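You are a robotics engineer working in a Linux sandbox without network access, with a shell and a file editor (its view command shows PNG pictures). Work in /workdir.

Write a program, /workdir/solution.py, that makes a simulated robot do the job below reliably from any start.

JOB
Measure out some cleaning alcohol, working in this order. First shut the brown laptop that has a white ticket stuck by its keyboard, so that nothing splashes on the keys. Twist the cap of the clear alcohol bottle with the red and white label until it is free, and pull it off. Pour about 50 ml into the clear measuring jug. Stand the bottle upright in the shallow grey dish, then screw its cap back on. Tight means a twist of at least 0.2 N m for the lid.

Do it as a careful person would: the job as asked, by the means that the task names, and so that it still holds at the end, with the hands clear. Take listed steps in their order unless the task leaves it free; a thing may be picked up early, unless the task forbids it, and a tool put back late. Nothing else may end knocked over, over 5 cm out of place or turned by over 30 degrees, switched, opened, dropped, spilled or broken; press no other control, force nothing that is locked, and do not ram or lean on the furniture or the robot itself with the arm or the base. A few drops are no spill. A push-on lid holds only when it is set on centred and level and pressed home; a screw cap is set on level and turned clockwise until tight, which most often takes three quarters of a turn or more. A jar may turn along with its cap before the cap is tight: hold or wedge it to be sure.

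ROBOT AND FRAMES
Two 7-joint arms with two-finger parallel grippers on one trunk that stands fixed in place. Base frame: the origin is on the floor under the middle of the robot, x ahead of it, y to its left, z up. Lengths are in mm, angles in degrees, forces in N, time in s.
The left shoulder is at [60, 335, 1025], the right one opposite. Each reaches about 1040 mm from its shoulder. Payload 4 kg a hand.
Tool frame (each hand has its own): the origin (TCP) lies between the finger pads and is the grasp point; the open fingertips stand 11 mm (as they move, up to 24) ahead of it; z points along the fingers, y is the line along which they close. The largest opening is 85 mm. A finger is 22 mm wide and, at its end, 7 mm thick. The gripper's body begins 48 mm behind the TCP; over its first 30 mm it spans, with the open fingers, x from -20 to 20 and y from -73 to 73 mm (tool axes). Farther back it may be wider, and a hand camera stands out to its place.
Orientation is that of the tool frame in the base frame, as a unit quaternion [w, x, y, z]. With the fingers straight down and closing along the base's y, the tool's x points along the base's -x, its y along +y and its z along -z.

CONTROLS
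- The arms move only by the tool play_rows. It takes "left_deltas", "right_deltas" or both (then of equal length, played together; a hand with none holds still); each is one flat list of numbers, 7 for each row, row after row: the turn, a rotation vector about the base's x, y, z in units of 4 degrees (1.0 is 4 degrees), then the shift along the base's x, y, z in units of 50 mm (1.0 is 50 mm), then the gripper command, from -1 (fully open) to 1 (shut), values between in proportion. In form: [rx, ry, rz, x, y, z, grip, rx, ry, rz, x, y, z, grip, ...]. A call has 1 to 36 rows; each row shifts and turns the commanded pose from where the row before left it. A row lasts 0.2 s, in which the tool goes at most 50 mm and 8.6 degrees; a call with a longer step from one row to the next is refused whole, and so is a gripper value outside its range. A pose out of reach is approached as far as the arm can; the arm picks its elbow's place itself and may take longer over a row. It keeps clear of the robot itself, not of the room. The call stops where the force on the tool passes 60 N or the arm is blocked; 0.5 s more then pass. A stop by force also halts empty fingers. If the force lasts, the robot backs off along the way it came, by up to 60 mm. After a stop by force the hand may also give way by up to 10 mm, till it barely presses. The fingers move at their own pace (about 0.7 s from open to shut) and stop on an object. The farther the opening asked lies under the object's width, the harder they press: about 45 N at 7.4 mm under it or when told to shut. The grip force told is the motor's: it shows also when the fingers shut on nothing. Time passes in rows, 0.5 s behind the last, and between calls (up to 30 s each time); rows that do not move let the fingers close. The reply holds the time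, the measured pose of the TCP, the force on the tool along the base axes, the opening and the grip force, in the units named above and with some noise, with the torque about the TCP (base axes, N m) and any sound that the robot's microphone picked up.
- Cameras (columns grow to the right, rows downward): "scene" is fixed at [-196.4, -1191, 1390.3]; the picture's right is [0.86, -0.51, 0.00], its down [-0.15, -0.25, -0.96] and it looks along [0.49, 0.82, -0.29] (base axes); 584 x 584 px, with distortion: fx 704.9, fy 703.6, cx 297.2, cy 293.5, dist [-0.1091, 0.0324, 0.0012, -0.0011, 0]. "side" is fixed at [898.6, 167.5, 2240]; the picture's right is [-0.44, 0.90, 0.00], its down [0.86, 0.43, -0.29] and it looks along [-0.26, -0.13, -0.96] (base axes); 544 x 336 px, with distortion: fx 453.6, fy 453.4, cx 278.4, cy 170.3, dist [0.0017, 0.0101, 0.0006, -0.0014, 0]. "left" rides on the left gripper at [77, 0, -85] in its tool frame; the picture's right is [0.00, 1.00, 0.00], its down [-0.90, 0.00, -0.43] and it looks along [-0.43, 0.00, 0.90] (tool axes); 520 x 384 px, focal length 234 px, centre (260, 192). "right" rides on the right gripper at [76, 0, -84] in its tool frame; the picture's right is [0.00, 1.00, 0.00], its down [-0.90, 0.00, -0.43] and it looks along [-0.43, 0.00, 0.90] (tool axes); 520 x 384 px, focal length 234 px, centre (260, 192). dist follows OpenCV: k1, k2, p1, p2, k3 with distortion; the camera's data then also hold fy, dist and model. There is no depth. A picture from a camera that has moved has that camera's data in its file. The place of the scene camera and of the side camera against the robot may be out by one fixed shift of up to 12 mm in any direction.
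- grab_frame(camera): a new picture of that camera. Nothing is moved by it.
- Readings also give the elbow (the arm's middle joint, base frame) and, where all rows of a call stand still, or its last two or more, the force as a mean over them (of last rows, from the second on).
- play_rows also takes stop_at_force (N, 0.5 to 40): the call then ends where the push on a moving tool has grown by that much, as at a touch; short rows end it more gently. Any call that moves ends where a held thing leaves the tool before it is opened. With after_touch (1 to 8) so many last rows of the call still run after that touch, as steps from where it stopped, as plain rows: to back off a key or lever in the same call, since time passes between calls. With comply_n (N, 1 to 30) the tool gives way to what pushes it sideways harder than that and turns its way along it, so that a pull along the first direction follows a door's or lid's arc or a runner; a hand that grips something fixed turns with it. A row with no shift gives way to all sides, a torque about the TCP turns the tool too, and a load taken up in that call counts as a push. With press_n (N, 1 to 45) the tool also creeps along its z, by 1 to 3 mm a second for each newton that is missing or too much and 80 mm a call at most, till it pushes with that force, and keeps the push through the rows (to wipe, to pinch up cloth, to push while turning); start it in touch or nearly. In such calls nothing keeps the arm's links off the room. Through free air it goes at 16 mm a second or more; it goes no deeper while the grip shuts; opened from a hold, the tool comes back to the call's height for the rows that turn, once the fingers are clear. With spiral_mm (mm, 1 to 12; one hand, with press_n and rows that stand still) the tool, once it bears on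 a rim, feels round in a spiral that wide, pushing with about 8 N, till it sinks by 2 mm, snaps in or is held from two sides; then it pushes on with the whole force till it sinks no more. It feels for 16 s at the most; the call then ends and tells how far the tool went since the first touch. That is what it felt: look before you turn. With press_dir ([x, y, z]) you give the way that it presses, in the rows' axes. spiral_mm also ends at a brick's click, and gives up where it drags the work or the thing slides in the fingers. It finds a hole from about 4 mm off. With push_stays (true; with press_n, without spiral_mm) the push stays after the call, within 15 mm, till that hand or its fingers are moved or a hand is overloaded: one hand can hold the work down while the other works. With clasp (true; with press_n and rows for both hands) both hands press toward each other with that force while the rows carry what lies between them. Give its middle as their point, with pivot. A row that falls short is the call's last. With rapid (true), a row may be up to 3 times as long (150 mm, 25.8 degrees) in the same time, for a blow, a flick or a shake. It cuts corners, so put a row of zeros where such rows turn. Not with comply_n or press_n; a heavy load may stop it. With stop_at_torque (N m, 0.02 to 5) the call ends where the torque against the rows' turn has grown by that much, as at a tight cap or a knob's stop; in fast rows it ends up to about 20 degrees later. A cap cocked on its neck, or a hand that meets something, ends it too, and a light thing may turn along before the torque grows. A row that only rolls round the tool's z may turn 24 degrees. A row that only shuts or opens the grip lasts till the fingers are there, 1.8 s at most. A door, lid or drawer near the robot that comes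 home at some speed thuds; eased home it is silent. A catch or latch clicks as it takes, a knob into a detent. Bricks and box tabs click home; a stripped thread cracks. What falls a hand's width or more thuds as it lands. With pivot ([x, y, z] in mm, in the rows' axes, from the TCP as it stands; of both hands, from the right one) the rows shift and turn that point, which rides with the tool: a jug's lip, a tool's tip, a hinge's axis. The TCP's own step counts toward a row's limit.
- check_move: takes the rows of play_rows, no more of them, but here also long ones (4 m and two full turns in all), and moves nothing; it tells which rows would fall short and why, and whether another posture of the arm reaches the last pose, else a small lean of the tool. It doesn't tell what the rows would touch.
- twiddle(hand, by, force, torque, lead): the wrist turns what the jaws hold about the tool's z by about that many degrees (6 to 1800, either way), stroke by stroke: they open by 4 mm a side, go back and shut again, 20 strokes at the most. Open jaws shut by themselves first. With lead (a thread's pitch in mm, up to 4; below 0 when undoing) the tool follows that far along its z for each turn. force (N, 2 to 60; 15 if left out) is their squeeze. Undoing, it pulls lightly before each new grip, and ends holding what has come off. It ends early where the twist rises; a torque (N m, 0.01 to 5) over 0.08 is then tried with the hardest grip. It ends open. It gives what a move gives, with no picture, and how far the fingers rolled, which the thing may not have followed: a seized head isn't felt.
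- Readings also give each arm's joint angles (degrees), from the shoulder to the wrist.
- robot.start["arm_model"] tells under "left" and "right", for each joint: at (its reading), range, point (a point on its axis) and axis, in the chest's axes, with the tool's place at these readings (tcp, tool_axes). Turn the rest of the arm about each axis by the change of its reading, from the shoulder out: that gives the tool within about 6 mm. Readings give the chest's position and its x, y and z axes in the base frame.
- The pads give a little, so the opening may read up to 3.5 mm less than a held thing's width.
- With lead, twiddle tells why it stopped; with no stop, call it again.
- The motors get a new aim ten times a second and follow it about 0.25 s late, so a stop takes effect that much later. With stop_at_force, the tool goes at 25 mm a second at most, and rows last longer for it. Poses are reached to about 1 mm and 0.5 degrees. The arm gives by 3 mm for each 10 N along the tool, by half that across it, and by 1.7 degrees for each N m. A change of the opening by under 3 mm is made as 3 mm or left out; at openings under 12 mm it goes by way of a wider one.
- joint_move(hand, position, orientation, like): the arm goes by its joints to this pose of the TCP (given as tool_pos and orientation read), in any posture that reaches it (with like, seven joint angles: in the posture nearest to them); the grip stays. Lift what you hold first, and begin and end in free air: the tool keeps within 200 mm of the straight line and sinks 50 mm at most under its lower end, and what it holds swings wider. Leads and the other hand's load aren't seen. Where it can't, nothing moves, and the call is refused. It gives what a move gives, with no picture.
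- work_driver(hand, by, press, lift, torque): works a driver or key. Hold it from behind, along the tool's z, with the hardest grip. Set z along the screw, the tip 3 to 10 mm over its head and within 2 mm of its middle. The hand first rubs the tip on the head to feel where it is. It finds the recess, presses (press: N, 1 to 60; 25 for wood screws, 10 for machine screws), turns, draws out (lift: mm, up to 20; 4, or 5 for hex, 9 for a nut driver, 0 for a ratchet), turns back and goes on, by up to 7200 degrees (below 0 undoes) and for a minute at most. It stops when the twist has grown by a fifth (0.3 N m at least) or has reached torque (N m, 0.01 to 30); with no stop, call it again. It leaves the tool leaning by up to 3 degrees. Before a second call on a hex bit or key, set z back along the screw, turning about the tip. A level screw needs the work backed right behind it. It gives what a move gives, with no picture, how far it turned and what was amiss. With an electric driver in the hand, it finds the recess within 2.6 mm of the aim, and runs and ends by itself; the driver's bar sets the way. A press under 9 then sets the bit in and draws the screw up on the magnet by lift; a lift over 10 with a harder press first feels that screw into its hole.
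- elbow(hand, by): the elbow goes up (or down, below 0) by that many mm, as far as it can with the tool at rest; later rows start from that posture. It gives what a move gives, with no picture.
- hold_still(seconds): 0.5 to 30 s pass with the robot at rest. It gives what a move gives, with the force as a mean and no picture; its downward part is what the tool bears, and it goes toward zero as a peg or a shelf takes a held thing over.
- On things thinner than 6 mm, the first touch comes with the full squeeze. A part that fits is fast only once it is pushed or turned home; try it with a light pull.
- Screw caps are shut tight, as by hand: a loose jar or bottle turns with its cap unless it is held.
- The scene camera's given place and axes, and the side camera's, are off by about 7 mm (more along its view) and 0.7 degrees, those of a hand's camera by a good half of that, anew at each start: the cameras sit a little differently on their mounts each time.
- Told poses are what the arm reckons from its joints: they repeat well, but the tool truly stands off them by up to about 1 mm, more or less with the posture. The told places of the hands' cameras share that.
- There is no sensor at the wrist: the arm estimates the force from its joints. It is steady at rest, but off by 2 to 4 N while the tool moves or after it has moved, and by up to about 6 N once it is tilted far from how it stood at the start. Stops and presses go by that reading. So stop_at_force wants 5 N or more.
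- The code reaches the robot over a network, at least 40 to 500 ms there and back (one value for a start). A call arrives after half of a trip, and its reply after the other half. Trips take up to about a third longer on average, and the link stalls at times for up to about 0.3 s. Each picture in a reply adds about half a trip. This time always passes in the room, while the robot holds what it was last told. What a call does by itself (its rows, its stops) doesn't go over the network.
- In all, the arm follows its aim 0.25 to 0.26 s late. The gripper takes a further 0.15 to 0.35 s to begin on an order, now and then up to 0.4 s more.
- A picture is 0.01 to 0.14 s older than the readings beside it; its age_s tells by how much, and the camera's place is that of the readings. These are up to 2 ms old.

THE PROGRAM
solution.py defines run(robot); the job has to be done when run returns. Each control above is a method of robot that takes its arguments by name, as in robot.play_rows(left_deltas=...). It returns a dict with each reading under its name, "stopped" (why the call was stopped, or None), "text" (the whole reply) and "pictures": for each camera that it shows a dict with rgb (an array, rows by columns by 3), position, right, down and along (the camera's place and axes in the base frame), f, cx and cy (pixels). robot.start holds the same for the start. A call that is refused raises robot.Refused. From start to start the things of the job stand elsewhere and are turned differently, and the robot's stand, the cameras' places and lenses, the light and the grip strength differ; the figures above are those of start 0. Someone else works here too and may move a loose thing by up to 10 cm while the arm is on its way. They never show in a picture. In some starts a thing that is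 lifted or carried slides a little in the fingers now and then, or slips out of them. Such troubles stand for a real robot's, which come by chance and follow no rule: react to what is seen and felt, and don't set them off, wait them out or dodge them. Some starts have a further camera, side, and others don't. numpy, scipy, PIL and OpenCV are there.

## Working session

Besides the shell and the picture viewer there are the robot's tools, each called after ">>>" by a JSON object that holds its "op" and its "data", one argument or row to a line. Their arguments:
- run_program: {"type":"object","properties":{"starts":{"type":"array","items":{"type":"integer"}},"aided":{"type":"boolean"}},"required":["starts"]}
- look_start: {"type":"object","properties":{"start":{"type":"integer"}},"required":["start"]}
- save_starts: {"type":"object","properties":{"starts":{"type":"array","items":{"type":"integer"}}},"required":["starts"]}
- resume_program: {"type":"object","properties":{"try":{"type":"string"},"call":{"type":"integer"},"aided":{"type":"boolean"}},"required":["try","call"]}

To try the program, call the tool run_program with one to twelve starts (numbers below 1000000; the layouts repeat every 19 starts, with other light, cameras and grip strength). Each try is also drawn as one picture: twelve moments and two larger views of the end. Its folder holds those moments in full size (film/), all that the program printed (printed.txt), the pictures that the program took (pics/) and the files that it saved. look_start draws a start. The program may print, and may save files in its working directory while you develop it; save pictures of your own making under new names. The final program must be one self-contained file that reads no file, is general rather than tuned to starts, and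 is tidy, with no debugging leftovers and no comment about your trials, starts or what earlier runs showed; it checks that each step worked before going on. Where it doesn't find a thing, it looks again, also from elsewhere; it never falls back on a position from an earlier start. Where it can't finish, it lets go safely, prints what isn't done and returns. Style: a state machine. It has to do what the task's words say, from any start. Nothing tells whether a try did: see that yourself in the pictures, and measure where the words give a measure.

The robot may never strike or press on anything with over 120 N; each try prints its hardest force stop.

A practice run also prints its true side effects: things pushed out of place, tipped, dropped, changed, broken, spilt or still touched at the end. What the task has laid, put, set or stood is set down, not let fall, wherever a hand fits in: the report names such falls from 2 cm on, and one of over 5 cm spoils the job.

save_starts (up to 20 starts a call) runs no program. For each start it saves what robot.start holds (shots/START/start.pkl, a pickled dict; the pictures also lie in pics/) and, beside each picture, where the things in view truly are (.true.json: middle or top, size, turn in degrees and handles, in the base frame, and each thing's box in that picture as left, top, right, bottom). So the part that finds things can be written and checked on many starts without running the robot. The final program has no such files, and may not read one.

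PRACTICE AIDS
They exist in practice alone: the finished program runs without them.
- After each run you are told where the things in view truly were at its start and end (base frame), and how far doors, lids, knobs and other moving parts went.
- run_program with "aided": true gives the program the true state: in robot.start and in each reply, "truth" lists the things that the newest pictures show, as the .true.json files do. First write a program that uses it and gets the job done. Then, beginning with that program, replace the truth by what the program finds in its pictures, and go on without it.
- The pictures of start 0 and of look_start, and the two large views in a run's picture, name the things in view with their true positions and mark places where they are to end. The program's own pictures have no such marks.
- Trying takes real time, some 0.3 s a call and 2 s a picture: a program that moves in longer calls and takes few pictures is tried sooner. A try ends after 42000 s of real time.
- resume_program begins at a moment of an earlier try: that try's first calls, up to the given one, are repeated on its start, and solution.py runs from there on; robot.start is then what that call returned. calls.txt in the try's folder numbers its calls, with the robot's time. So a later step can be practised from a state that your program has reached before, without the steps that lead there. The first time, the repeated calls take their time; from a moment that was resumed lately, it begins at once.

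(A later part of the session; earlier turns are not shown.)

View /workdir/runs/033_start254/film.png

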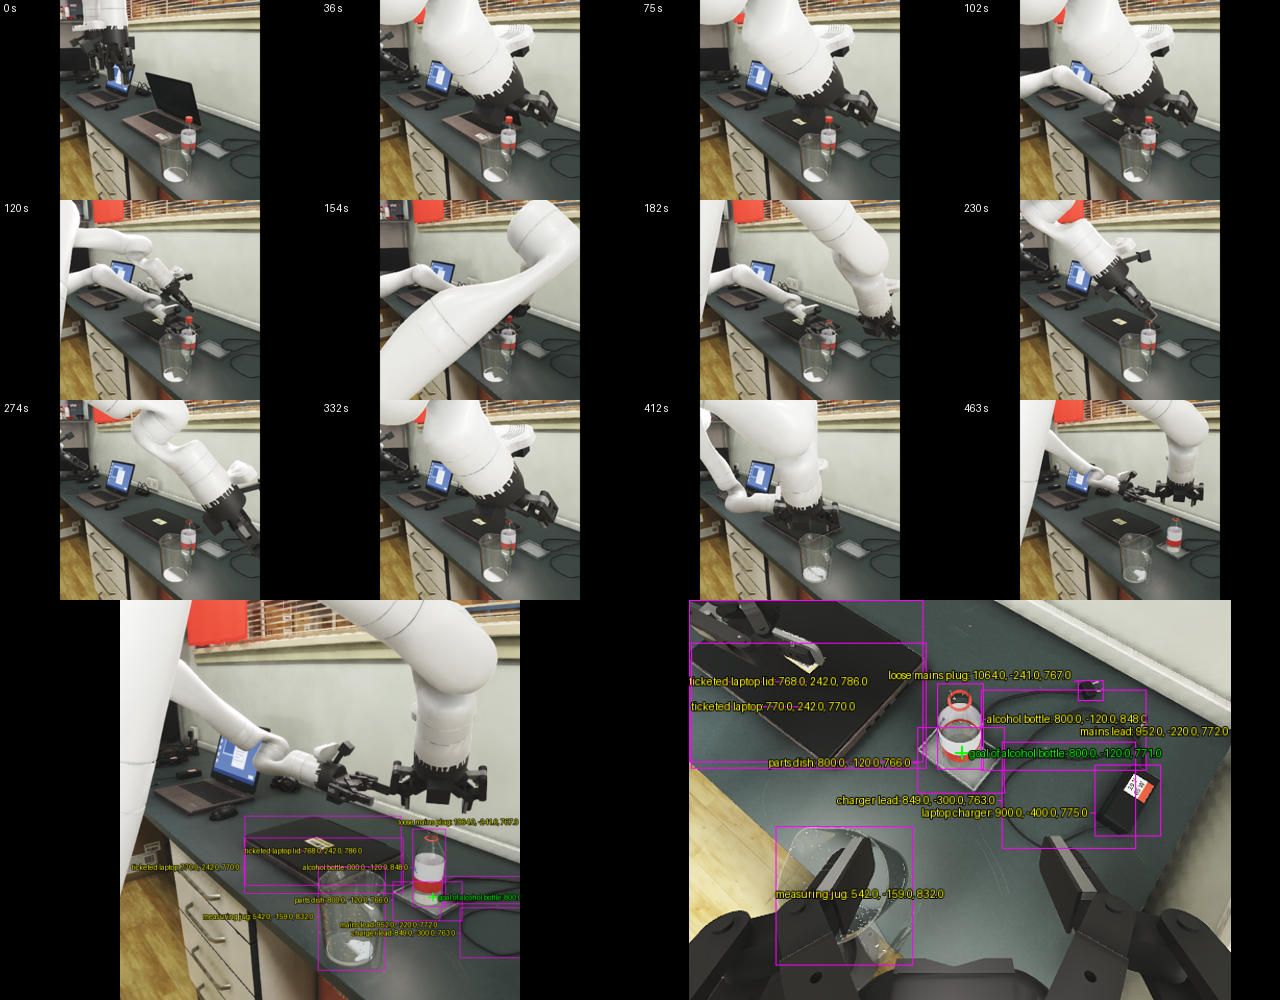

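```bash
cd /workdir && ls && wc -l src/*.py && md5sum solution.py old/final_a.py && cat src/g_job.py
```

```text
dev
old
pics
runs
shots
solution.py
src
start0
view
   81 src/a_geom.py
  178 src/b_view.py
  151 src/c_flat.py
  313 src/d_bottle.py
  235 src/e_body.py
  260 src/f_plan.py
  723 src/g_job.py
 1941 total
5a63493a6ecfcda6007172e5c758cc2e  solution.py
5a63493a6ecfcda6007172e5c758cc2e  old/final_a.py


# ---------------------------------------------------------------- the job

# Stations for a hand: its place, azimuth and pitch.
PARKED = {"left": ((370, 260, 1150), 0, 36), "right": ((380, -400, 1130), 15, 42)}
SURVEY = [[("left", *PARKED["left"]), ("right", (430, -130, 1130), -10, 44), ("right", *PARKED["right"])],
          [("left", (440, 380, 1180), -25, 45), ("right", (450, -330, 1160), -15, 55)],
          [("left", (380, 150, 1200), 5, 60), ("right", (350, -200, 1200), 20, 60),
           ("right", (330, -520, 1200), 35, 45)]]
WAIT_BACK, CLEAR_OF_CAP, MOST_SLIDE, MOST_ASTRAY, READY_TILT = 130.0, 24.0, 16.0, 42.0, 50.0
LEAD, TIGHT_TORQUE = 3.5, 0.6
WANTED_ML, ML_PER_MM = 50.0, np.pi * BOTTLE["inner"] ** 2 / 1000
TOP_UP_ML, CLOSE_ENOUGH_ML = 11.0, 3.0
MOST_VISITS = 15


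def brink(level):
    """The tilt at which liquid that stands this high in the upright bottle comes to the lip."""
    return 99.7 - 0.2265 * level


def pouring_tilt(level, after):
    """The tilt at which one pour takes the level down to after. The flow goes with the square of the head
    over the lip, so a part of the head is always left."""
    drop = max(level - after, 0)
    return brink(level - drop / 2 - np.sqrt(drop ** 2 / 4 + 12.2 * drop))


class Job:
    """A state machine: each state is a method that does one step, checks it, and names the next state."""

    def __init__(self, robot):
        self.body = Body(robot)
        self.left, self.right = (self.body.arms[hand] for hand in HANDS)
        self.things = dict.fromkeys(SHAPES)
        self.desk = self.lid = self.spots = self.watched = self.cap_view = self.jug_at_home = None
        self.bottle = self.cap = None  # where they last stood or lay
        self.held = self.held_cap = None  # how they sit in the hands
        self.azimuth = self.aim = self.seat = None
        self.full = self.level = self.planned = self.tilted = None
        self.tilt_error, self.blocked = 0.0, []
        self.capped, self.lifted, self.poor_grip = True, False, False
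        self.stray = False  # the cap is off and not standing upright at a place with room for it
        self.lid_shut = self.poured = self.tight = self.left_standing = False

    def in_dish(self):
        if self.lifted or not (self.bottle and self.things["dish"]):
            return False
        off = np.abs(self.things["dish"].own(self.bottle.foot)[:2])
        return bool(np.all(off < np.array(DISH["half"]) - BOTTLE["radius"] + 2))

    def at_bottle(self):
        return np.linalg.norm(self.body.pose("left")[0] - self.bottle_now().at(GRIP_HEIGHT)) < WAIT_BACK + 20

    def needs_regrip(self):
        """Whether the grip has proved poor, or the bottle has slid too far in it for pouring."""
        return self.poor_grip or (not self.poured and -self.held.foot @ self.held.axis > GRIP_HEIGHT + MOST_SLIDE)

    def next_step(self):
        """The state that takes the job on from where it stands."""
        placed = self.poured and self.in_dish()
        if not self.lid_shut:
            return "survey"
        if self.left_standing:
            return "put_jug_back" if self.jug_astray() else "report"
        if self.held_cap and (self.stray or not placed or self.held_cap.axis @ CAP_IN_TOOL.axis < 0.92):
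            return "put_cap_down"
        if self.stray:
            return "fetch_cap" if self.cap_view else "search_cap"
        if placed and self.at_bottle() and (self.tight or not self.capped):
            return "set_cap" if self.held_cap else "fetch_cap" if self.cap and not self.tight else "let_go"
        if not self.held:
            return "go_to_bottle"
        if self.needs_regrip():
            return "regrip"
        if self.poured:
            return "tighten" if placed else "go_to_dish"
        return "measure" if self.tilted else "uncap" if self.capped else "go_to_jug"

    # -- finding things

    def survey(self):
        body, views = self.body, []
        if self.desk is None:
            for hand in HANDS:
                body.correct_mount(hand)
        found = dict.fromkeys(SHAPES)
        for stations in SURVEY:
            for hand, *where in stations:
                body.swing(hand, station(*where))
                if body.opening(hand) < 80:
                    body.grip(hand, 85.0)
                views.append(body.look(hand))
            self.bottle = self.bottle or find_bottle(views, np.arange(600, 950, 12), True)
            if self.bottle is None:
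                continue
            self.desk = self.bottle.foot[2]
            for view in views:
                hide_bottle(view, self.bottle)
            for name, middle in (("laptop", (800, 200)), ("dish", (650, -100)), ("jug", (650, -200))):
                found[name] = found[name] or find_shape(name, views, np.array([*middle, self.desk]), 450)
                self.things[name] = found[name] or self.things[name]
            if all(self.things.values()):
                self.watched = views[-1] if self.lid is None else None
                self.lid = lid_angle(views, self.things["laptop"])
                self.spots = bare_spots(views, self.things["dish"].origin)
                return "shut_lid"
        raise Trouble("not everything was found")

    def on_desk(self, place):
        return np.append(place[:2], self.desk)

    def bottle_now(self):
        return self.held.carried_by(self.body.pose("left")) if self.held else self.bottle

    def obstacles(self):
        """What the right hand has to keep clear of."""
        left = arm_body(self.left, self.body.pose("left"), self.body.opening("left"))
        return np.vstack([jug_body(self.things["jug"], 20), laptop_body(self.things["laptop"]),
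                          bottle_body(self.bottle_now()), beyond_desk(self.spots), left])

    def look_past_left(self, correct_mount=False):
        """A picture of the right camera without the left arm and the bottle."""
        body, view = self.body, self.body.look("right")
        if correct_mount:
            body.mounts["right"] = fit_mount(view, self.bottle_now(), body.mounts["right"])
            view.mount_at(body.mounts["right"])
        hide_bottle(view, self.bottle_now())
        for sphere in arm_body(self.left, body.pose("left"), body.opening("left")):
            view.hide(surface(sphere[None]))
        return view

    def rise(self, hand, height=TRAVEL_HEIGHT):
        """Lifts a hand to a height at which it clears everything on the desk."""
        self.body.follow(hand, self.body.arms[hand].column(self.body.pose(hand), self.desk + height)[1:])
        if self.body.pose(hand)[0][2] < self.desk + TRAVEL_HEIGHT - 35:
            raise Trouble(f"the {hand} hand did not come up")
        if self.held_cap and not self.body.holds("right"):
            raise Trouble("the cap is not in the hand")

    def travel(self, pose, *onward, hand="right"):
        """Takes a hand over everything on the desk to a pose from which it can go on to the others.
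        Where the arm needs a new posture for that, it goes higher and by its joints."""
        body, arm = self.body, self.body.arms[hand]
        self.rise(hand)
        here, down = body.pose(hand), arm.column(pose, self.desk + TRAVEL_HEIGHT)[::-1]
        way, angle = (600, 75) if self.held_cap else (120, 50)
        near = apart(here[0], pose[0]) < way and np.linalg.norm(rotvec(pose[1] @ here[1].T)) < angle
        if body.wound(hand) or not (near and body.can_follow(hand, route(here, *down, *onward))):
            down = arm.column(pose, self.desk + SWING_HEIGHT)[::-1]
            self.rise(hand, SWING_HEIGHT)
            body.swing(hand, *down, *onward)
        high = sum(place[2] > self.desk + TRAVEL_HEIGHT - 40 for place, _ in down)
        body.move(hand, *down[:high], step=26)
        if down[high:]:
            body.lower(hand, *down[high:])

    def park(self, hand):
        pose = station(*PARKED[hand])
        if not self.body.arrived(hand, pose):
            self.travel(pose, hand=hand)

    def watch(self, name, left_poses):
        """Finds the jug or the dish with the right camera, from out of the way of these poses of the left hand."""
        avoid = np.vstack([self.obstacles()] + [arm_body(self.left, pose, 60) for pose in left_poses]
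                          + [bottle_body(self.held.carried_by(pose)) for pose in left_poses])
        before = self.on_desk(self.things[name].origin)
        if not self.held_cap:
            self.body.asked["right"] = 85.0
        for pose, span in zip(vantages(self.right, before, avoid), (130, 130, 250, 400)):
            self.travel(pose)
            self.watched = self.look_past_left(correct_mount=bool(self.held))
            found = find_shape(name, [self.watched], before, span)
            if found:
                self.things[name] = found
                return apart(found.origin, before)
        raise Trouble(f"the {name} was not found")

    def unmoved(self, name):
        return still_there(name, self.things[name], self.watched, self.look_past_left())

    # -- the laptop

    def shut_lid(self):
        body, laptop = self.body, self.things["laptop"]
        side = 60 if laptop.own(self.bottle.foot)[1] < 100 else -90

        def on_lid(angle):
            c, s = np.cos(np.radians(angle)), np.sin(np.radians(angle))
            r = LAPTOP["lid"] - np.interp(angle, [45, 88], [35, 15])
            tip = laptop.point([-r * c + 5 * s, side, LAPTOP["hinge"] + r * s + 5 * c])
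            axes = tool_axes(laptop.yaw, np.interp(angle, [0, 45, 90], [78, 48, 45]))
            return tip - fingertip(0) * axes[:, 2], axes

        start = on_lid(self.lid + 18)
        body.asked["left"] = 0.0
        over = moved(start, [-60, 0, 100])
        body.move("left", over, moved(start, 60 * UP))
        if self.watched and not self.unmoved("laptop"):
            body.move("left", over)
            return "survey"
        body.move("left", start)
        stuck = body.follow("left", [on_lid(a) for a in np.arange(self.lid + 16, 5, -2)])
        if not stuck:
            body.touch("left", -45 * UP, 15)
        place, axes = body.pose("left")
        gap = (place + fingertip(0) * axes[:, 2])[2] - self.desk - LAPTOP["shut"]
        body.asked["left"] = 85.0
        body.shift("left", max(220 - gap, 60) * UP)
        if gap > 12 or find_shape("laptop", [body.look("left")], laptop.origin, 30):
            raise Trouble("the lid is not shut")
        self.lid_shut = True
        return self.next_step()

    # -- the bottle

    def go_to_bottle(self):
        """Looks for the bottle from over the place where the left hand is to come in."""
        body = self.body
        self.park("right")
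        self.azimuth = hold_azimuth(body.arms, self.bottle.foot, self.things["jug"])
        for back, up in ((WAIT_BACK, 170), (220, 220), (60, 300)):
            self.travel(moved(grasp_pose(self.bottle.foot, self.azimuth, back), up * UP),
                        *(grasp_pose(self.bottle.foot, self.azimuth, b) for b in (WAIT_BACK, 0)), hand="left")
            seen = find_bottle([body.look("left")], [self.bottle.foot[2]], self.capped)
            if seen:
                off, self.bottle = apart(seen.foot, self.bottle.foot), seen
                return "take_bottle" if off < 25 and back == WAIT_BACK else "go_to_bottle"
        raise Trouble("the bottle was not found standing")

    def take_bottle(self):
        body, views = self.body, []
        for back, go in ((WAIT_BACK, body.lower), (60, body.move), (0, body.move)):
            go("left", grasp_pose(self.bottle.foot, self.azimuth, back), step=18)
            views.append(body.look("left"))
            seen = fit_standing(views[-1:], self.bottle, self.capped, 2 if back == WAIT_BACK else 0.5)
            if seen is None or apart(seen.foot, self.bottle.foot) > 8:
                body.shift("left", (back - WAIT_BACK) * heading(self.azimuth))
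                return "go_to_bottle"
            self.bottle = seen
        seen, body.mounts["left"] = fit_with_mount(views, self.bottle, self.capped, body.mounts["left"])
        self.bottle = seen or self.bottle
        view, bottle = self.grip_bottle()
        if self.full is None:
            self.desk = self.bottle.foot[2]
            self.seat = cap_height(view, bottle) or CAP["seat"]
            self.full = self.level = liquid_level(view, bottle)
            if self.full is None:
                self.release_bottle()
                raise Trouble("the liquid's level cannot be seen")
        return self.next_step()

    def grip_bottle(self):
        body = self.body
        body.move("left", grasp_pose(self.bottle.foot, self.azimuth), step=8)
        body.grip("left", BOTTLE_GRIP)
        self.held = self.bottle.in_tool(body.pose("left"))
        return self.check_bottle()

    def release_bottle(self):
        self.body.grip("left", 85.0)
        self.held, self.lifted, self.poor_grip = None, False, False
        self.body.shift("left", -WAIT_BACK * heading(self.azimuth), step=20)

    def check_bottle(self):
        """Measures how the bottle sits in the left hand; gives the picture and the bottle."""
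        view = self.body.look("left")
        seen = self.body.holds("left") and fit_held(view, self.bottle_now(), self.capped)
        if not seen:
            self.poor_grip = True
            raise Trouble("the bottle is not seen in the hand")
        self.held = seen.in_tool(view.tool)
        return view, seen

    def hold_at(self, foot, azimuth):
        return holding(self.held, Round(foot), azimuth, HOLD_PITCH)

    def lift(self):
        """Takes the bottle straight up, till its foot clears everything on the desk."""
        self.lifted = True
        self.body.move("left", self.hold_at(self.on_desk(self.bottle_now().foot) + CARRY_HEIGHT * UP, self.azimuth),
                       step=20, degrees=4)

    def carry(self, foot, azimuth):
        """Takes the lifted bottle across to a place, and down."""
        self.azimuth = azimuth
        self.body.move("left", self.hold_at(self.on_desk(foot) + CARRY_HEIGHT * UP, azimuth), step=20, degrees=4)
        self.body.lower("left", self.hold_at(foot, azimuth))

    def regrip(self):
        """Stands the bottle where it was taken from and lets go of it."""
        if self.lifted:
            self.lift()
            self.carry(self.bottle.at(60), hold_azimuth(self.body.arms, self.bottle.foot, self.things["jug"]))
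            if not self.body.touch("left", -70 * UP, 6):
                raise Trouble("the bottle did not come to stand")
        self.release_bottle()
        return self.next_step()

    # -- pouring

    def go_to_jug(self):
        aim, azimuth, _ = pour_plan(self.left, self.held, self.things["jug"])
< truncated lines 325-448 >
..._now(), True) or self.bottle_now())

    def lose_cap(self, last):
        self.cap, self.held_cap, self.cap_view = settled(last, self.desk), None, None
        self.capped, self.stray = False, True
        return "search_cap"

    def check_cap(self):
        """Measures how the cap sits in the right hand; gives the picture."""
        view = self.body.look("right")
        cap, match = fit_cap([view], self.held_cap.carried_by(view.tool), view.tool[1][:, 2], (3, 0.01, 1, 0.01))
        if not self.body.holds("right"):
            raise Trouble("the cap is not in the hand")
        if match > 0.5:
            self.held_cap = cap.in_tool(view.tool)
        return view

    def go_over_cap(self, height, first, last):
        """Takes the open right hand over the cap, for strokes between two azimuths; gives the bottle as it sees it."""
        if abs(last - first) < 10:
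            raise Trouble("the right arm has no room to turn the cap")
        self.body.asked["right"] = 60.0
        strokes = [cap_pose(self.bottle.at(height), a) for a in (first, last, first, last)]
        self.travel(cap_pose(self.bottle.at(height + 40), (first + last) / 2), *strokes)
        self.body.move("right", cap_pose(self.bottle.at(height + 40), first))
        view = self.body.look("right")
        cap, match = fit_cap([view], Round(self.bottle.at(height)), heading(0), (4, 4, 0.5, 0.01), 14)
        self.body.asked["right"] = CAP_RELEASE
        return Round(cap.at(-height)) if match > 0.5 else self.bottle

    def stroke(self, bottle, height, first, last, step, lead=0.0, **options):
        """Swings the right hand round the neck from one azimuth to another."""
        angles = np.linspace(first, last, int(abs(last - first) / step) + 2)[1:]
        return self.body.follow("right", [cap_pose(bottle.at(height + lead * (a - first) / 360), a) for a in angles],
                                **options)

    def grip_cap(self, bottle, height, azimuth):
        self.body.move("right", cap_pose(bottle.at(height), azimuth), step=12)
        self.body.grip("right", CAP_GRIP)
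        if not self.body.holds("right"):
            raise Trouble("the cap is not between the fingers")

    def uncap(self):
        body = self.body
        low, high = stroke_range(self.right, self.bottle, self.azimuth)
        height = self.seen_cap_height()
        if height is None:
            return self.lose_cap(self.bottle)
        bottle = self.go_over_cap(height, low, high)
        for turned in np.arange(high - low, 1000, high - low):
            self.grip_cap(bottle, height, low)
            self.stroke(bottle, height, low, high, 5, LEAD)
            height = self.seen_cap_height() or height
            if turned >= 350 or height > self.seat + 3.4:
                gripped = body.pose("right")
                if not body.touch("right", 8 * UP, 8):
                    self.held_cap, self.capped = Round(bottle.at(height)).in_tool(gripped), False
                    body.touch("right", 20 * UP, 10)
                    self.rise("right")
                    self.check_cap()
                    return self.next_step()
                if not body.holds("right"):
                    return self.lose_cap(self.bottle)
                body.move("right", gripped)
            body.grip("right", CAP_RELEASE)
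            self.stroke(bottle, height, high, low, 7)
        raise Trouble("the cap does not come free")

    def later_obstacles(self):
        """What a cap has to lie clear of till it is needed again."""
        jug, dish = self.things["jug"], self.on_desk(self.things["dish"].origin)
        left = [arm_body(self.left, grasp_pose(foot, hold_azimuth(self.body.arms, foot, jug), back), 85)
                for foot in (self.bottle.foot, dish) for back in (0, WAIT_BACK)]
        return np.vstack([self.obstacles(), jug_body(within_reach(self.left, BOTTLE_IN_TOOL, jug), 20),
                          bottle_body(Round(dish)), *left])

    def cap_may_stay(self):
        """Whether the cap that was just seen stands upright on bare desk, with room to take it later."""
        cap, obstacles = self.cap, self.later_obstacles()
        natural = azimuth_of(cap.foot - self.right.shoulder)
        free = max(way_down(self.right, cap_grasp(cap, natural + a, CAP_PITCH), obstacles) for a in range(-45, 76, 15))
        clutter = cluttered(self.cap_view, cap.foot + disc(32, 50), cap.foot + disc(32, 70)).mean()
        return cap.axis[2] > 0.9 and cap.foot[2] < self.desk + 10 and free > 15 and clutter < 0.15

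    def put_cap_down(self):
        body, dish = self.body, self.on_desk(self.things["dish"].origin)
        obstacles = self.later_obstacles() if righting_pitch(self.held_cap.axis)[1] > 0.7 else self.obstacles()
        spots = [(self.on_desk(spot), clutter) for spot, clutter in self.spots]
        here = body.pose("right")[0]
        pose = rest_pose(self.right, self.held_cap, spots, (here, dish), obstacles)
        self.travel(moved(pose, 14 * UP))
        if not body.touch("right", -22 * UP, 6) or body.pose("right")[0][2] > pose[0][2] + 10:
            self.spots = [s for s in self.spots if apart(s[0], pose[0]) > 50]
            raise Trouble("there is no bare desk under the cap")
        self.cap = settled(self.held_cap.carried_by(body.pose("right")), self.desk)
        body.grip("right", 60.0)
        self.held_cap = None
        body.shift("right", 70 * UP, step=20)
        self.stray = not self.spot_cap() or self.cap.axis[2] < 0.9
        self.rise("right")
        return self.next_step()

    def spot_cap(self):
        """Looks for the cap with the right camera; tells whether it lies about as it was thought to."""
        view, before = self.look_past_left(), self.cap
        seen = find_cap(view, self.desk, self.things["laptop"], before)
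        self.cap, self.cap_view = seen or before, seen and view
        return bool(seen) and apart(seen.foot, before.foot) < 15 and seen.axis @ before.axis > 0.95

    def clear_left(self):
        """Takes the left hand off the standing bottle and out of the way."""
        if self.held:
            self.release_bottle()
        self.park("left")

    def search_cap(self):
        """Looks for the cap on the bottle's neck, then from above, round the place where it was last seen."""
        self.park("right")
        if self.at_bottle() and self.seen_cap_height():
            self.capped, self.stray = True, False
            return self.next_step()
        self.clear_left()
        self.body.asked["right"] = 85.0
        for shift in ((0, 0, 0), (-200, 0, 0), (0, -250, 0), (0, 250, 0), (150, 0, 0)):
            for pose in vantages(self.right, self.on_desk(self.cap.foot) + shift, self.obstacles())[:6:5]:
                if self.right.slack(pose) > 0:
                    self.travel(pose)
                    self.spot_cap()
                    if self.cap_view:
                        self.stray = not self.cap_may_stay()
                        return self.next_step()
        print("The cap was not found on the desk.")
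        self.cap, self.stray, self.left_standing = None, False, self.poured and self.in_dish()
        return self.next_step()

    def fetch_cap(self):
        body = self.body
        if self.stray:
            self.clear_left()
        self.stray, stray = True, self.stray
        azimuth, pitch = best_grasp(self.right, self.cap, self.obstacles(), self.cap_view, self.blocked)
        body.asked["right"] = 60.0
        self.travel(moved(cap_grasp(self.cap, azimuth, pitch), 70 * UP), cap_grasp(self.cap, azimuth, pitch))
        if not self.spot_cap():
            return self.next_step()
        self.blocked.append(azimuth)
        body.asked["right"] = CAP_RELEASE
        body.move("right", moved(cap_grasp(self.cap, azimuth, pitch), 35 * UP), step=15)
        body.touch("right", -35 * UP, 10)
        endways = abs(self.cap.axis @ body.pose("right")[1][:, 1]) > 0.7
        body.grip("right", CAP["height"] - 8 if endways else CAP_GRIP)
        self.held_cap = self.cap.in_tool(body.pose("right"))
        if not body.holds("right"):
            raise Trouble("the cap is not in the hand")
        self.stray, self.blocked = stray, []
        self.rise("right")
        return self.next_step()

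    def check_cap_from_left(self, offset):
        """Measures from the side how the cap sits in the right hand, whose arm reckons places off by offset."""
        if not self.body.holds("right"):
            raise Trouble("the cap is not in the hand")
        view, tool = self.body.look("left"), moved(self.body.pose("right"), -offset)
        view.hide_finger(tool, self.body.opening("right"), np.sign((view.eye - tool[0]) @ tool[1][:, 1]))
        cap, match = fit_cap([view], self.held_cap.carried_by(tool), tool[1][:, 2], (3, 0.01, 3, 5), 16)
        if match > 0.5:
            self.held_cap = cap.in_tool(tool)
        return self.held_cap.carried_by(self.body.pose("right"))

    def set_cap(self):
        """Sets the cap on the neck, lined up from above by the right camera and from the side by the left."""
        body = self.body
        azimuth = stroke_range(self.right, self.bottle, self.azimuth)[1]
        body.grip("left", 85.0)
        self.held = None
        self.check_standing()
        body.move("left", moved(grasp_pose(self.bottle.foot, self.azimuth, 22), 22 * UP), step=20)
        self.check_standing()
        self.travel(cap_pose(self.bottle.at(BOTTLE["mouth"] + 15) - 50 * heading(azimuth), azimuth),
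                    *hooking_path(self.held_cap, self.bottle.at(BOTTLE["mouth"]), azimuth))
        view = self.check_cap()
        view.hide(self.held_cap.carried_by(view.tool).corners(CAP["radius"] + 2, 0, CAP["height"]))
        neck = fit_neck(view, self.bottle) or self.bottle
        offset = neck.foot - self.bottle.foot
        body.move("right", cap_pose(neck.at(BOTTLE["mouth"] + 15), azimuth, self.held_cap), step=15)
        for aside in (0, 1.2, -1.2):
            for _ in range(3):
                body.move("right", cap_pose(neck.at(BOTTLE["mouth"] + 6), azimuth, self.held_cap), step=4)
                cap = self.check_cap_from_left(offset)
                if apart(cap.foot, neck.foot) < 2 and cap.lean() < 3:
                    break
            path = hooking_path(self.held_cap, neck.at(BOTTLE["mouth"]) + aside * heading(azimuth + 90), azimuth)
            body.move("right", path[0], step=3, degrees=4)
            body.follow("right", path[1:], stop_at_force=7)
            if self.check_cap_from_left(offset).foot[2] < neck.at(BOTTLE["mouth"] - 6)[2]:
                body.grip("right", CAP_RELEASE)
                self.held_cap, self.capped = None, True
                self.rise("right")
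                self.grip_bottle()
                return self.next_step()
            body.shift("right", 6 * UP, step=3)
        raise Trouble("the cap does not go over the neck")

    def tighten(self):
        """Turns the cap down till it is on its seat and has twice resisted."""
        body = self.body
        low, high = stroke_range(self.right, self.bottle, self.azimuth)
        height, seated, jammed = self.seen_cap_height(), 0, 0
        if height is None:
            return self.lose_cap(self.bottle)
        bottle = self.go_over_cap(height, high, low)
        for _ in range(int(540 / (high - low)) + 3):
            self.grip_cap(bottle, height, high)
            stopped = self.stroke(bottle, height - 0.5, high, low, 4, LEAD, stop_at_torque=TIGHT_TORQUE)
            reached = azimuth_of(body.pose("right")[1][:, 2])
            body.grip("right", CAP_RELEASE)
            body.shift("right", CLEAR_OF_CAP * UP, step=12)
            before, height = height, self.seen_cap_height()
            if height is None:
                raise Trouble("no cap is seen on the bottle")
            seated += height < self.seat + 0.5
            jammed += bool(stopped) and not seated and height > before - 0.3
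            self.tight = seated >= (2 if stopped else 3)
            if self.tight or jammed == 2:
                break
            self.stroke(bottle, height + CLEAR_OF_CAP, reached, high, 7)
        self.rise("right")
        return self.next_step() if self.tight else "uncap"

    # -- ends

    def let_go(self):
        if self.held:
            self.release_bottle()
        self.check_standing()
        self.body.shift("left", 150 * UP)
        self.left_standing = self.in_dish()
        return self.next_step()

    def recover(self):
        """Sees what the hands still hold and takes them clear."""
        body = self.body
        bumped = self.lid_shut and body.reply["stopped"]
        body.rest(1)
        if self.desk is None:
            return "survey"
        if self.held and not body.holds("left"):
            self.bottle = Round(self.on_desk(self.bottle_now().foot)) if self.lifted else self.bottle
            self.release_bottle()
        if self.lifted and self.bottle_now().lean() > 20:
            body.move("left", pour_pose(self.held, self.aim, self.azimuth, 0))
        if self.held_cap and not body.holds("right"):
            self.lose_cap(self.held_cap.carried_by(body.pose("right")))
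        if not self.held_cap:
            body.grip("right", max(body.asked["right"], CAP_RELEASE))
        self.park("right")
        if not self.held:
            self.rise("left", SWING_HEIGHT)
        return "find_jug" if bumped else self.next_step()

    def find_jug(self):
        """Looks for the jug anew, since it may have been moved into a hand's way."""
        self.watch("jug", [])
        return self.next_step()

    def give_up(self):
        """Sets down what the hands hold and takes them clear."""
        for needed, step in ((self.held_cap, self.put_cap_down), (self.lifted, self.regrip),
                             (self.lid_shut, lambda: self.park("right")), (self.lid_shut, self.clear_left)):
            with contextlib.suppress(Trouble, self.body.robot.Refused):
                if needed:
                    step()
        return "report"

    def report(self):
        steps = {"shutting the laptop": self.lid_shut, "pouring 50 ml": self.poured,
                 "standing the bottle in the dish": self.in_dish(), "screwing the cap back on": self.tight,
                 "the last look at the bottle": self.left_standing, "putting the jug back": not self.jug_astray()}
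        if self.full:
            print(f"About {self.poured_ml():.0f} ml were poured.")
        missing = [step for step, done in steps.items() if not done]
        print(f"Not done: {', '.join(missing)}." if missing else "The job is done.")
        return "done"


def run(robot):
    job, state, visits = Job(robot), "survey", collections.Counter()
    while state != "done":
        visits[state] += 1
        if visits[state] > MOST_VISITS:
            state = "give_up"
        try:
            state = getattr(job, state)()
        except (Trouble, robot.Refused) as trouble:
            print(f"{state}: {trouble}")
            state = "recover"
```

```bash
cd /workdir && sed -n 305,435p src/g_job.py
```

```text
        poses = [pour_pose(self.held, aim, azimuth, tilt) for tilt in (0, 45, 90)]
        raised = self.hold_at(self.on_desk(self.bottle_now().foot) + CARRY_HEIGHT * UP, self.azimuth)
        if self.watch("jug", poses + between(raised, moved(poses[0], 35 * UP), 150, 90) + [raised]) > 25:
            return "go_to_jug"
        if pour_plan(self.left, self.held, self.things["jug"])[2]:
            return "bring_jug_nearer"
        self.lift()
        self.check_bottle()
        if self.needs_regrip():
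            return "regrip"
        self.aim, azimuth, _ = pour_plan(self.left, self.held, self.things["jug"])
        self.carry(self.held.carried_by(pour_pose(self.held, self.aim, azimuth, 0)).foot, azimuth)
        self.check_bottle()
        return "regrip" if self.needs_regrip() else "pour"

    def slide_jug(self, place):
        """Slides the jug by its rim, if it still stands where it was seen."""
        body, jug = self.body, self.things["jug"]
        body.asked["right"] = 40.0
        self.travel(moved(rim_pose(self.right, Placed(*self.on_desk(jug.origin), jug.yaw)), 45 * UP))
        seen = find_shape("jug", [self.look_past_left()], self.on_desk(jug.origin), 30)
        if seen and apart(seen.origin, jug.origin) < 8 and not body.touch("right", -45 * UP, 8):
            self.jug_at_home = self.jug_at_home or jug
            body.grip("right", 0.0)
            body.shift("right", (place - jug.origin) * [1, 1, 0], step=6)
            body.grip("right", 40.0)
            self.things["jug"] = Placed(*place, jug.yaw)
        self.rise("right")

    def bring_jug_nearer(self):
        self.slide_jug(within_reach(self.left, self.held, self.things["jug"]).origin)
        return "go_to_jug"

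    def jug_astray(self):
        return bool(self.jug_at_home) and apart(self.things["jug"].origin, self.jug_at_home.origin) > MOST_ASTRAY

    def put_jug_back(self):
        self.watch("jug", [])
        if not self.jug_astray():
            return self.next_step()
        self.slide_jug(self.jug_at_home.origin)
        return "put_jug_back"

    def tilt(self, first, last, step):
        return [pour_pose(self.held, self.aim, self.azimuth, tilt)
                for tilt in np.linspace(first, last, int(np.ceil(abs(last - first) / step)) + 1)[1:]]

    def pour(self):
        """Tilts the bottle for a few seconds, just so far that what is still wanted runs out.
        A large amount is aimed short, to be topped up once it has been measured."""
        body = self.body
        body.move("left", pour_pose(self.held, self.aim, self.azimuth, 0), *self.tilt(0, READY_TILT, 5), step=20)
        self.check_bottle()
        if self.needs_regrip() or not self.unmoved("jug"):
            body.move("left", *self.tilt(READY_TILT, 0, 5), step=20)
            return self.next_step()
        wanted = WANTED_ML - self.poured_ml()
        self.planned = self.level - (wanted - TOP_UP_ML if wanted > 2.5 * TOP_UP_ML else wanted) / ML_PER_MM
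        self.tilted = pouring_tilt(self.level, self.planned) + self.tilt_error
        dry = brink(self.level) + self.tilt_error - 4
        rising = self.tilt(READY_TILT, dry, 5) + self.tilt(dry, self.tilted, 1.5)
        stopped, reached = body.follow("left", rising + rising[-1:] * 22), self.bottle_now().lean()
        if stopped or abs(reached - self.tilted) > 1.5:
            self.planned, self.poor_grip = None, True
        body.move("left", *self.tilt(reached, reached - 8, 3), *self.tilt(reached - 8, 0, 6), step=20, degrees=7)
        return "measure"

    def poured_ml(self):
        return (self.full - self.level) * ML_PER_MM

    def measure(self):
        """Reads the level, and learns from it how the next tilt has to differ from the rule."""
        self.body.rest(1.5)
        level = liquid_level(*self.check_bottle())
        if self.needs_regrip():
            return "regrip"
        if level and self.planned:
            trust = min((self.level - self.planned) / 8, 1)
            miss = self.tilted - pouring_tilt(self.level, level) - self.tilt_error
            self.tilt_error = np.clip(self.tilt_error + trust * miss, -4, 4)
        self.level, self.tilted = level or self.planned or min(self.level, LOWEST_LEVEL), None
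        self.poured = self.poured_ml() > WANTED_ML - CLOSE_ENOUGH_ML
        return "pour" if self.lifted and not self.poured else self.next_step()

    # -- the dish

    def go_to_dish(self):
        dish = self.on_desk(self.things["dish"].origin)
        azimuth = hold_azimuth(self.body.arms, dish, self.things["jug"])
        self.lift()
        self.carry(dish - WAIT_BACK * heading(azimuth) + 75 * UP, azimuth)
        self.check_bottle()
        return "go_to_dish" if self.watch("dish", [grasp_pose(dish, azimuth)]) > 25 else "stand_bottle"

    def stand_bottle(self):
        body, dish = self.body, self.things["dish"]
        body.move("left", self.hold_at(dish.origin + 60 * UP, self.azimuth), step=20)
        self.check_bottle()
        body.move("left", self.hold_at(dish.origin + 22 * UP, self.azimuth), step=10)
        if not self.unmoved("dish") or not body.touch("left", -28 * UP, 6):
            return "go_to_dish"
        bottle = self.check_bottle()[1]
        if bottle.foot[2] > self.desk + DISH["rim"] - 3:
            return "go_to_dish"
        self.bottle = Round(bottle.foot)
        self.release_bottle()
        self.check_standing()
        return self.next_step()

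    def check_standing(self):
        """Measures where the bottle stands before the open left hand; gives the picture."""
        view = self.body.look("left")
        seen = fit_standing([view], self.bottle, self.capped, 1)
        if seen is None:
            raise Trouble("the bottle is not seen standing where it was left")
        self.bottle = seen
        return view

    # -- the cap

    def seen_cap_height(self):
        """The height of the cap on the bottle, as the left camera sees it; None if it sees none."""
        view = self.body.look("left")
        return cap_height(view, self.held and fit_held(view, self.bottle_now(), True) or self.bottle_now())

    def lose_cap(self, last):
        self.cap, self.held_cap, self.cap_view = settled(last, self.desk), None, None
        self.capped, self.stray = False, True
        return "search_cap"

    def check_cap(self):
```

```bash
cd /workdir && cat src/f_plan.py
```

```text
# ---------------------------------------------------------------- poses

HOLD_PITCH, CAP_PITCH = 12.0, 50.0
PITCHES = (30, 40, CAP_PITCH, 70, 90, 105, 120)  # at which a cap on the desk may be taken
CAP_IN_TOOL = Round([-11.6, 0, 23.3], tool_axes(0, CAP_PITCH).T @ UP)
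BOTTLE_GRIP, CAP_GRIP, CAP_RELEASE = 52.0, 22.0, 44.0
STREAM_THROW, RIM_ROOM = 20.0, 10.0
WATCH_HEIGHT, WATCH_BACK = 300.0, 195.0
TRAVEL_HEIGHT, SWING_HEIGHT, CARRY_HEIGHT = 245.0, 340.0, 190.0


# Bodies are rows of spheres: x, y, z and radius.

def hand_body(pose, opening):
    gap = opening / 2
    fingers = [(0, side * y, z, r) for side in (1, -1)
               for y, z, r in ((gap + 2, 12, 12), (gap + 8, -15, 16), (30 + gap * 0.55, -50, 26))]
    rest = [(-10, 0, -100, 45), (75, 0, -95, 28), (45, 0, -145, 45)] + [(0, 0, z, 48) for z in (-150, -200, -255, -310)]
    spheres = np.array(fingers + rest, float)
    return np.column_stack([spheres[:, :3] @ pose[1].T + pose[0], spheres[:, 3]])


def arm_body(arm, pose, opening):
    forearm = line(*arm.elbow_and_wrist(pose), 5)[0]
    return np.vstack([hand_body(pose, opening), np.column_stack([forearm, np.full(5, 50)])])


def bottle_body(bottle):
    return np.array([[*bottle.at(height), r] for height, r in ((25, 34), (60, 34), (95, 34), (130, 24), (158, 17))])


def jug_body(jug, spread):
    """The jug, with room for its handle within spread degrees of where it is."""
    wall = [(a, *sphere) for a in range(0, 360, 20)
            for sphere in ((58, 133, 14), (42, 95, 20), (38, 55, 20), (36, 20, 18))]
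    handle = [(a, *sphere) for a in range(-spread, spread + 1, 20) for sphere in ((78, 105, 24), (70, 55, 28))]
    return np.array([[*jug.point(out * heading(a) + height * UP), r] for a, out, height, r in wall + handle])


def laptop_body(laptop):
    """The rim of the shut laptop."""
    r = LAPTOP["shut"] / 2 - 2
    rim = joined(sides((r - LAPTOP["depth"], -r), (r - LAPTOP["half"], LAPTOP["half"] - r), r + 2, r))[0]
    return np.column_stack([laptop.point(rim), np.full(len(rim), r)])


def beyond_desk(spots):
    """Room for whatever stands at the right end of the desk, past the last bare place."""
    bare = np.array([spot for spot, clutter in spots if clutter < 0.15])
    (front, end, top), back = bare.min(0), bare[:, 0].max()
    middles = box(np.arange(front, back + 60, 40), end - np.array([125, 180, 235]), (top + 65,))
    return np.column_stack([middles, np.full(len(middles), 60)])


def room(a, b):
    return float((np.linalg.norm(a[:, None, :3] - b[:, :3], axis=2) - a[:, None, 3] - b[:, 3]).min())


def surface(body):
    ways = unit(box((-1, 0.01, 1), (-1, 0, 1), (-1, 0, 1)))
    return (body[:, None, :3] + body[:, None, 3:] * ways).reshape(-1, 3)


def aligning(a, b):
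    """The smallest turn that takes the direction a to b."""
    return from_rotvec(np.degrees(np.arccos(np.clip(a @ b, -1, 1))) * unit(np.cross(a, b) + [1e-9, 0, 0]))


def station(place, azimuth, pitch):
    return np.array(place, float), tool_axes(azimuth, pitch)


def holding(held, target, azimuth, pitch):
    """The tool's pose that puts a round thing, given in the tool's frame, at the target."""
    axes = tool_axes(azimuth, pitch)
    axes = aligning(axes @ held.axis, target.axis) @ axes
    return target.foot - axes @ held.foot, axes


def grasp_pose(foot, azimuth, back=0.0):
    return foot + GRIP_HEIGHT * UP - back * heading(azimuth), tool_axes(azimuth, HOLD_PITCH)


BOTTLE_IN_TOOL = Round((0, 0, 0)).in_tool(grasp_pose(np.zeros(3), 0))


def cap_pose(underside, azimuth, held=CAP_IN_TOOL):
    return holding(held, Round(underside), azimuth, CAP_PITCH)


def hooking_path(held, mouth, azimuth):
    """Poses that tip the cap, hook its near edge over the neck, push it forward, and level it as it goes down."""
    steps = (-3, 6, -15), (-3, 1.3, -15), (2.2, 1, -15), (2.2, -3, -6), (0, -6, 0), (0, -10.5, 0)
    stations = [holding(held, Round(mouth + out * heading(azimuth) + up * UP, turn(heading(azimuth + 90), tip) @ UP),
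                        azimuth, CAP_PITCH) for out, up, tip in steps]
    return stations[:1] + route(*stations, step=1.1, degrees=2.5)


def stroke_range(arm, bottle, hold_azimuth):
    """The azimuths between which the right hand can turn the cap, beside the holding hand."""
    natural = azimuth_of(bottle.foot - arm.shoulder)
    free = [a for a in np.arange(natural - 45, natural + 61, 5) if a > hold_azimuth + 38
            and min(arm.slack(cap_pose(bottle.at(CAP["seat"] + up), a)) for up in (0, 40)) > 8]
    return (free[0], min(free[-1], free[0] + 90)) if free else (natural, natural)


def hold_azimuth(arms, foot, jug):
    """From where the left hand best holds the bottle at this place."""
    obstacle = jug_body(jug, 180)

    def merit(azimuth):
        poses = [grasp_pose(foot, azimuth, back) for back in (0, 65, 130)]
        slack = min(arms["left"].slack(pose) for pose in poses)
        free = min(room(hand_body(pose, 85), obstacle) for pose in poses)
        low, high = stroke_range(arms["right"], Round(foot), azimuth)
        return 3 * min(slack, 14) + 3 * min(free, 25) + 0.5 * (high - low) - 0.2 * abs(azimuth + 70)

    return max(np.arange(-120, 1, 5.0), key=merit)


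def pour_pose(held, aim, azimuth, tilt):
    """The left tool's pose at a tilt. It turns about a point from which the stream falls on the aim
    while the lower knuckle stays over the jug's rim."""
    upright = holding(held, Round((0, 0, 0)), azimuth, HOLD_PITCH)
    level = np.zeros(3), turn(heading(azimuth), 90) @ upright[1]
    stream = held.carried_by(level).at(BOTTLE["mouth"]) + STREAM_THROW * heading(azimuth - 90)
    over = max(-surface(hand_body(level, 60))[:, 2].min(), upright[0][2]) + RIM_ROOM
    return aim - stream * [1, 1, 0] + (JUG["height"] + over) * UP, turn(heading(azimuth), tilt) @ upright[1]


def pour_plan(arm, held, jug):
    """The aim on the jug's floor, as near its middle as the arm reaches, the left hand's azimuth,
    and by how much the jug is still too far away."""
    natural = azimuth_of(jug.origin - arm.shoulder)

    def slack(aim, azimuth):
        return min(arm.slack(pour_pose(held, aim, azimuth, tilt)) for tilt in (0, 50, 95))

    for nearer in range(0, 29, 4):
        aim = jug.origin - nearer * heading(natural)
        azimuth = max(natural + np.arange(-20, 31, 2), key=lambda a: min(slack(aim, a), 40) - 0.1 * abs(a - natural))
        if slack(aim, azimuth) > 12:
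            break
    return aim, azimuth, max(8 - slack(aim, azimuth), 0)


def within_reach(arm, held, jug):
    """The jug, brought so much nearer that the left arm can pour into it."""
    way = (pour_plan(arm, held, jug)[2] + 5) * heading(azimuth_of(arm.shoulder - jug.origin))
    return Placed(*(jug.origin + way), jug.yaw)


def rim_pose(arm, jug):
    """The right tool's pose round the jug's wall, on a side away from the handle and the spout."""
    natural = azimuth_of(jug.origin - arm.shoulder)

    def posed(azimuth, side):
        axes = turn(heading(azimuth), -6 * side) @ tool_axes(azimuth, 55)
        corner = jug.origin + (JUG["radius"] - 3) * heading(azimuth + 90 * side) + (JUG["height"] - 17) * UP
        return corner - axes @ [-11, 0, fingertip(0)], axes

    def merit(choice):
        across = abs(np.sin(np.radians(choice[0] + 90 * choice[1] - jug.yaw)))
        return 100 * across + 2 * min(arm.slack(posed(*choice)), 30) - 0.2 * abs(choice[0] - natural)

    return posed(*max([(natural + a, side) for a in range(-50, 51, 10) for side in (1, -1)], key=merit))


def way_down(arm, pose, obstacles):
    """How much room the right hand has as it comes straight down to a pose."""
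    poses = [moved(pose, up * UP) for up in (0, 60, 130, 200)]
    return min(min(arm.slack(p), room(hand_body(p, CAP_RELEASE), obstacles)) for p in poses)


def cap_grasp(cap, azimuth, pitch):
    """The right tool's pose round a cap on the desk, with the fingertips clear of the desk."""
    axes = tool_axes(azimuth, pitch)
    place = cap.at(CAP["middle"]) - axes @ CAP_IN_TOOL.at(CAP["middle"])
    tips = place + box((-11, 11), (0,), (fingertip(CAP["height"]),)) @ axes.T
    return place + max(0, cap.lowest() + 3 - tips[:, 2].min()) * UP, axes


def righting_pitch(axis):
    """The hand's pitch at which a cap with this axis in the tool's frame is nearest to upright, and how near."""
    up, pitch = max(((tool_axes(0, pitch) @ axis)[2], pitch) for pitch in range(PITCHES[0], PITCHES[-1] + 1, 5))
    return pitch, up


def first_in_reach(arm, choices, merit, posed):
    """The choice of most merit among those to whose pose the arm gets down."""
    for choice in sorted(choices, key=merit, reverse=True)[:60]:
        pose = posed(*choice)
        if arm.gets_down(pose, pose[0][2] + SWING_HEIGHT - 20):
            return choice
    raise Trouble("the right arm does not reach there")


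def best_grasp(arm, cap, obstacles, view, blocked):
    """The azimuth and pitch at which to take the cap so that it can be turned toward upright.
    It keeps away from azimuths that were found blocked."""
    natural = azimuth_of(cap.foot - arm.shoulder)
    lying = abs(cap.axis[2]) < 0.5
    azimuths = azimuth_of(cap.axis) + np.arange(0, 360, 90) if lying else natural + np.arange(-75, 106, 15)
    under = np.append(cap.at(CAP["middle"])[:2], cap.lowest())
    finger_places = box((-12, -6, 0, 6), (-31, -27, -23, 23, 27, 31), (0,))

    def merit(choice):
        pose = cap_grasp(cap, *choice)
        clutter = cluttered(view, under + finger_places @ turn(UP, choice[0]).T, under + disc(24, 50)).mean()
        clutter += sum(heading(choice[0]) @ heading(azimuth) > 0.85 for azimuth in blocked)
        free = way_down(arm, pose, obstacles)
        ease = min(free, 35) - 0.6 * abs(choice[1] - CAP_PITCH) + 8 * np.cos(np.radians(choice[0] - natural - 15))
        return (4 * min(free, 10) - 60 * clutter + 100 * righting_pitch(cap.axis @ pose[1])[1]
                + ease * (1 if cap.axis[2] > 0.5 else 0.2))

    choice = first_in_reach(arm, [(a, pitch) for a in azimuths for pitch in PITCHES], merit,
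                            lambda *choice: cap_grasp(cap, *choice))
    if way_down(arm, cap_grasp(cap, *choice), obstacles) < -8:
        raise Trouble("there is no room to take the cap")
    return choice


def rest_pose(arm, held, spots, between_places, obstacles):
    """The right tool's pose that lays the cap, as nearly upright as it can, on a bare place
    with room round it for the next grasp."""
    pitch, up = righting_pitch(held.axis)
    asides = range(-45, 76, 20) if pitch <= 90 else (105, 125, 145, 215, 235, 255)

    def posed(spot, _, aside, pitch=pitch):
        axes = tool_axes(azimuth_of(spot - arm.shoulder) + aside, pitch)
        cap = held.carried_by((np.zeros(3), axes))
        return spot - cap.at(CAP["middle"]) * [1, 1, 0] - cap.lowest() * UP, axes

    def merit(choice):
        spot, clutter, aside = choice
        uses = {(aside, pitch), (aside, CAP_PITCH)} if up > 0.7 else {(aside, pitch), (aside, 90), (aside + 180, 90)}
        free = min(way_down(arm, posed(spot, clutter, *use), obstacles) for use in uses)
        detour = sum(apart(spot, place) for place in (*between_places, arm.shoulder))
        return 3 * min(free, 32) - 500 * clutter - 0.05 * abs(aside - 15) - 0.04 * detour

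    roomy = [(spot, clutter) for spot, clutter in spots if room(np.array([[*(spot + 60 * UP), 30]]), obstacles) > 20
             and arm.slack(posed(spot, clutter, asides[3])) > -30]
    choices = [(*s, aside) for s in sorted(roomy, key=lambda s: s[1])[:150] for aside in asides]
    return posed(*first_in_reach(arm, choices, merit, posed))


def vantages(arm, target, obstacles):
    """Poses, the best first, from which the right hand's camera looks down on a place on the desk."""
    natural = azimuth_of(target - arm.shoulder)

    def posed(azimuth):
        return target + WATCH_HEIGHT * UP - WATCH_BACK * heading(azimuth), tool_axes(azimuth, CAP_PITCH)

    def merit(azimuth):
        free = room(arm_body(arm, posed(azimuth), 85), obstacles)
        return 2 * min(arm.slack(posed(azimuth)), 50) + 2 * min(free, 90) - 0.3 * abs(azimuth - natural - 20)

    return [posed(azimuth) for azimuth in sorted(natural + np.arange(-30, 101, 13), key=merit, reverse=True)]
```

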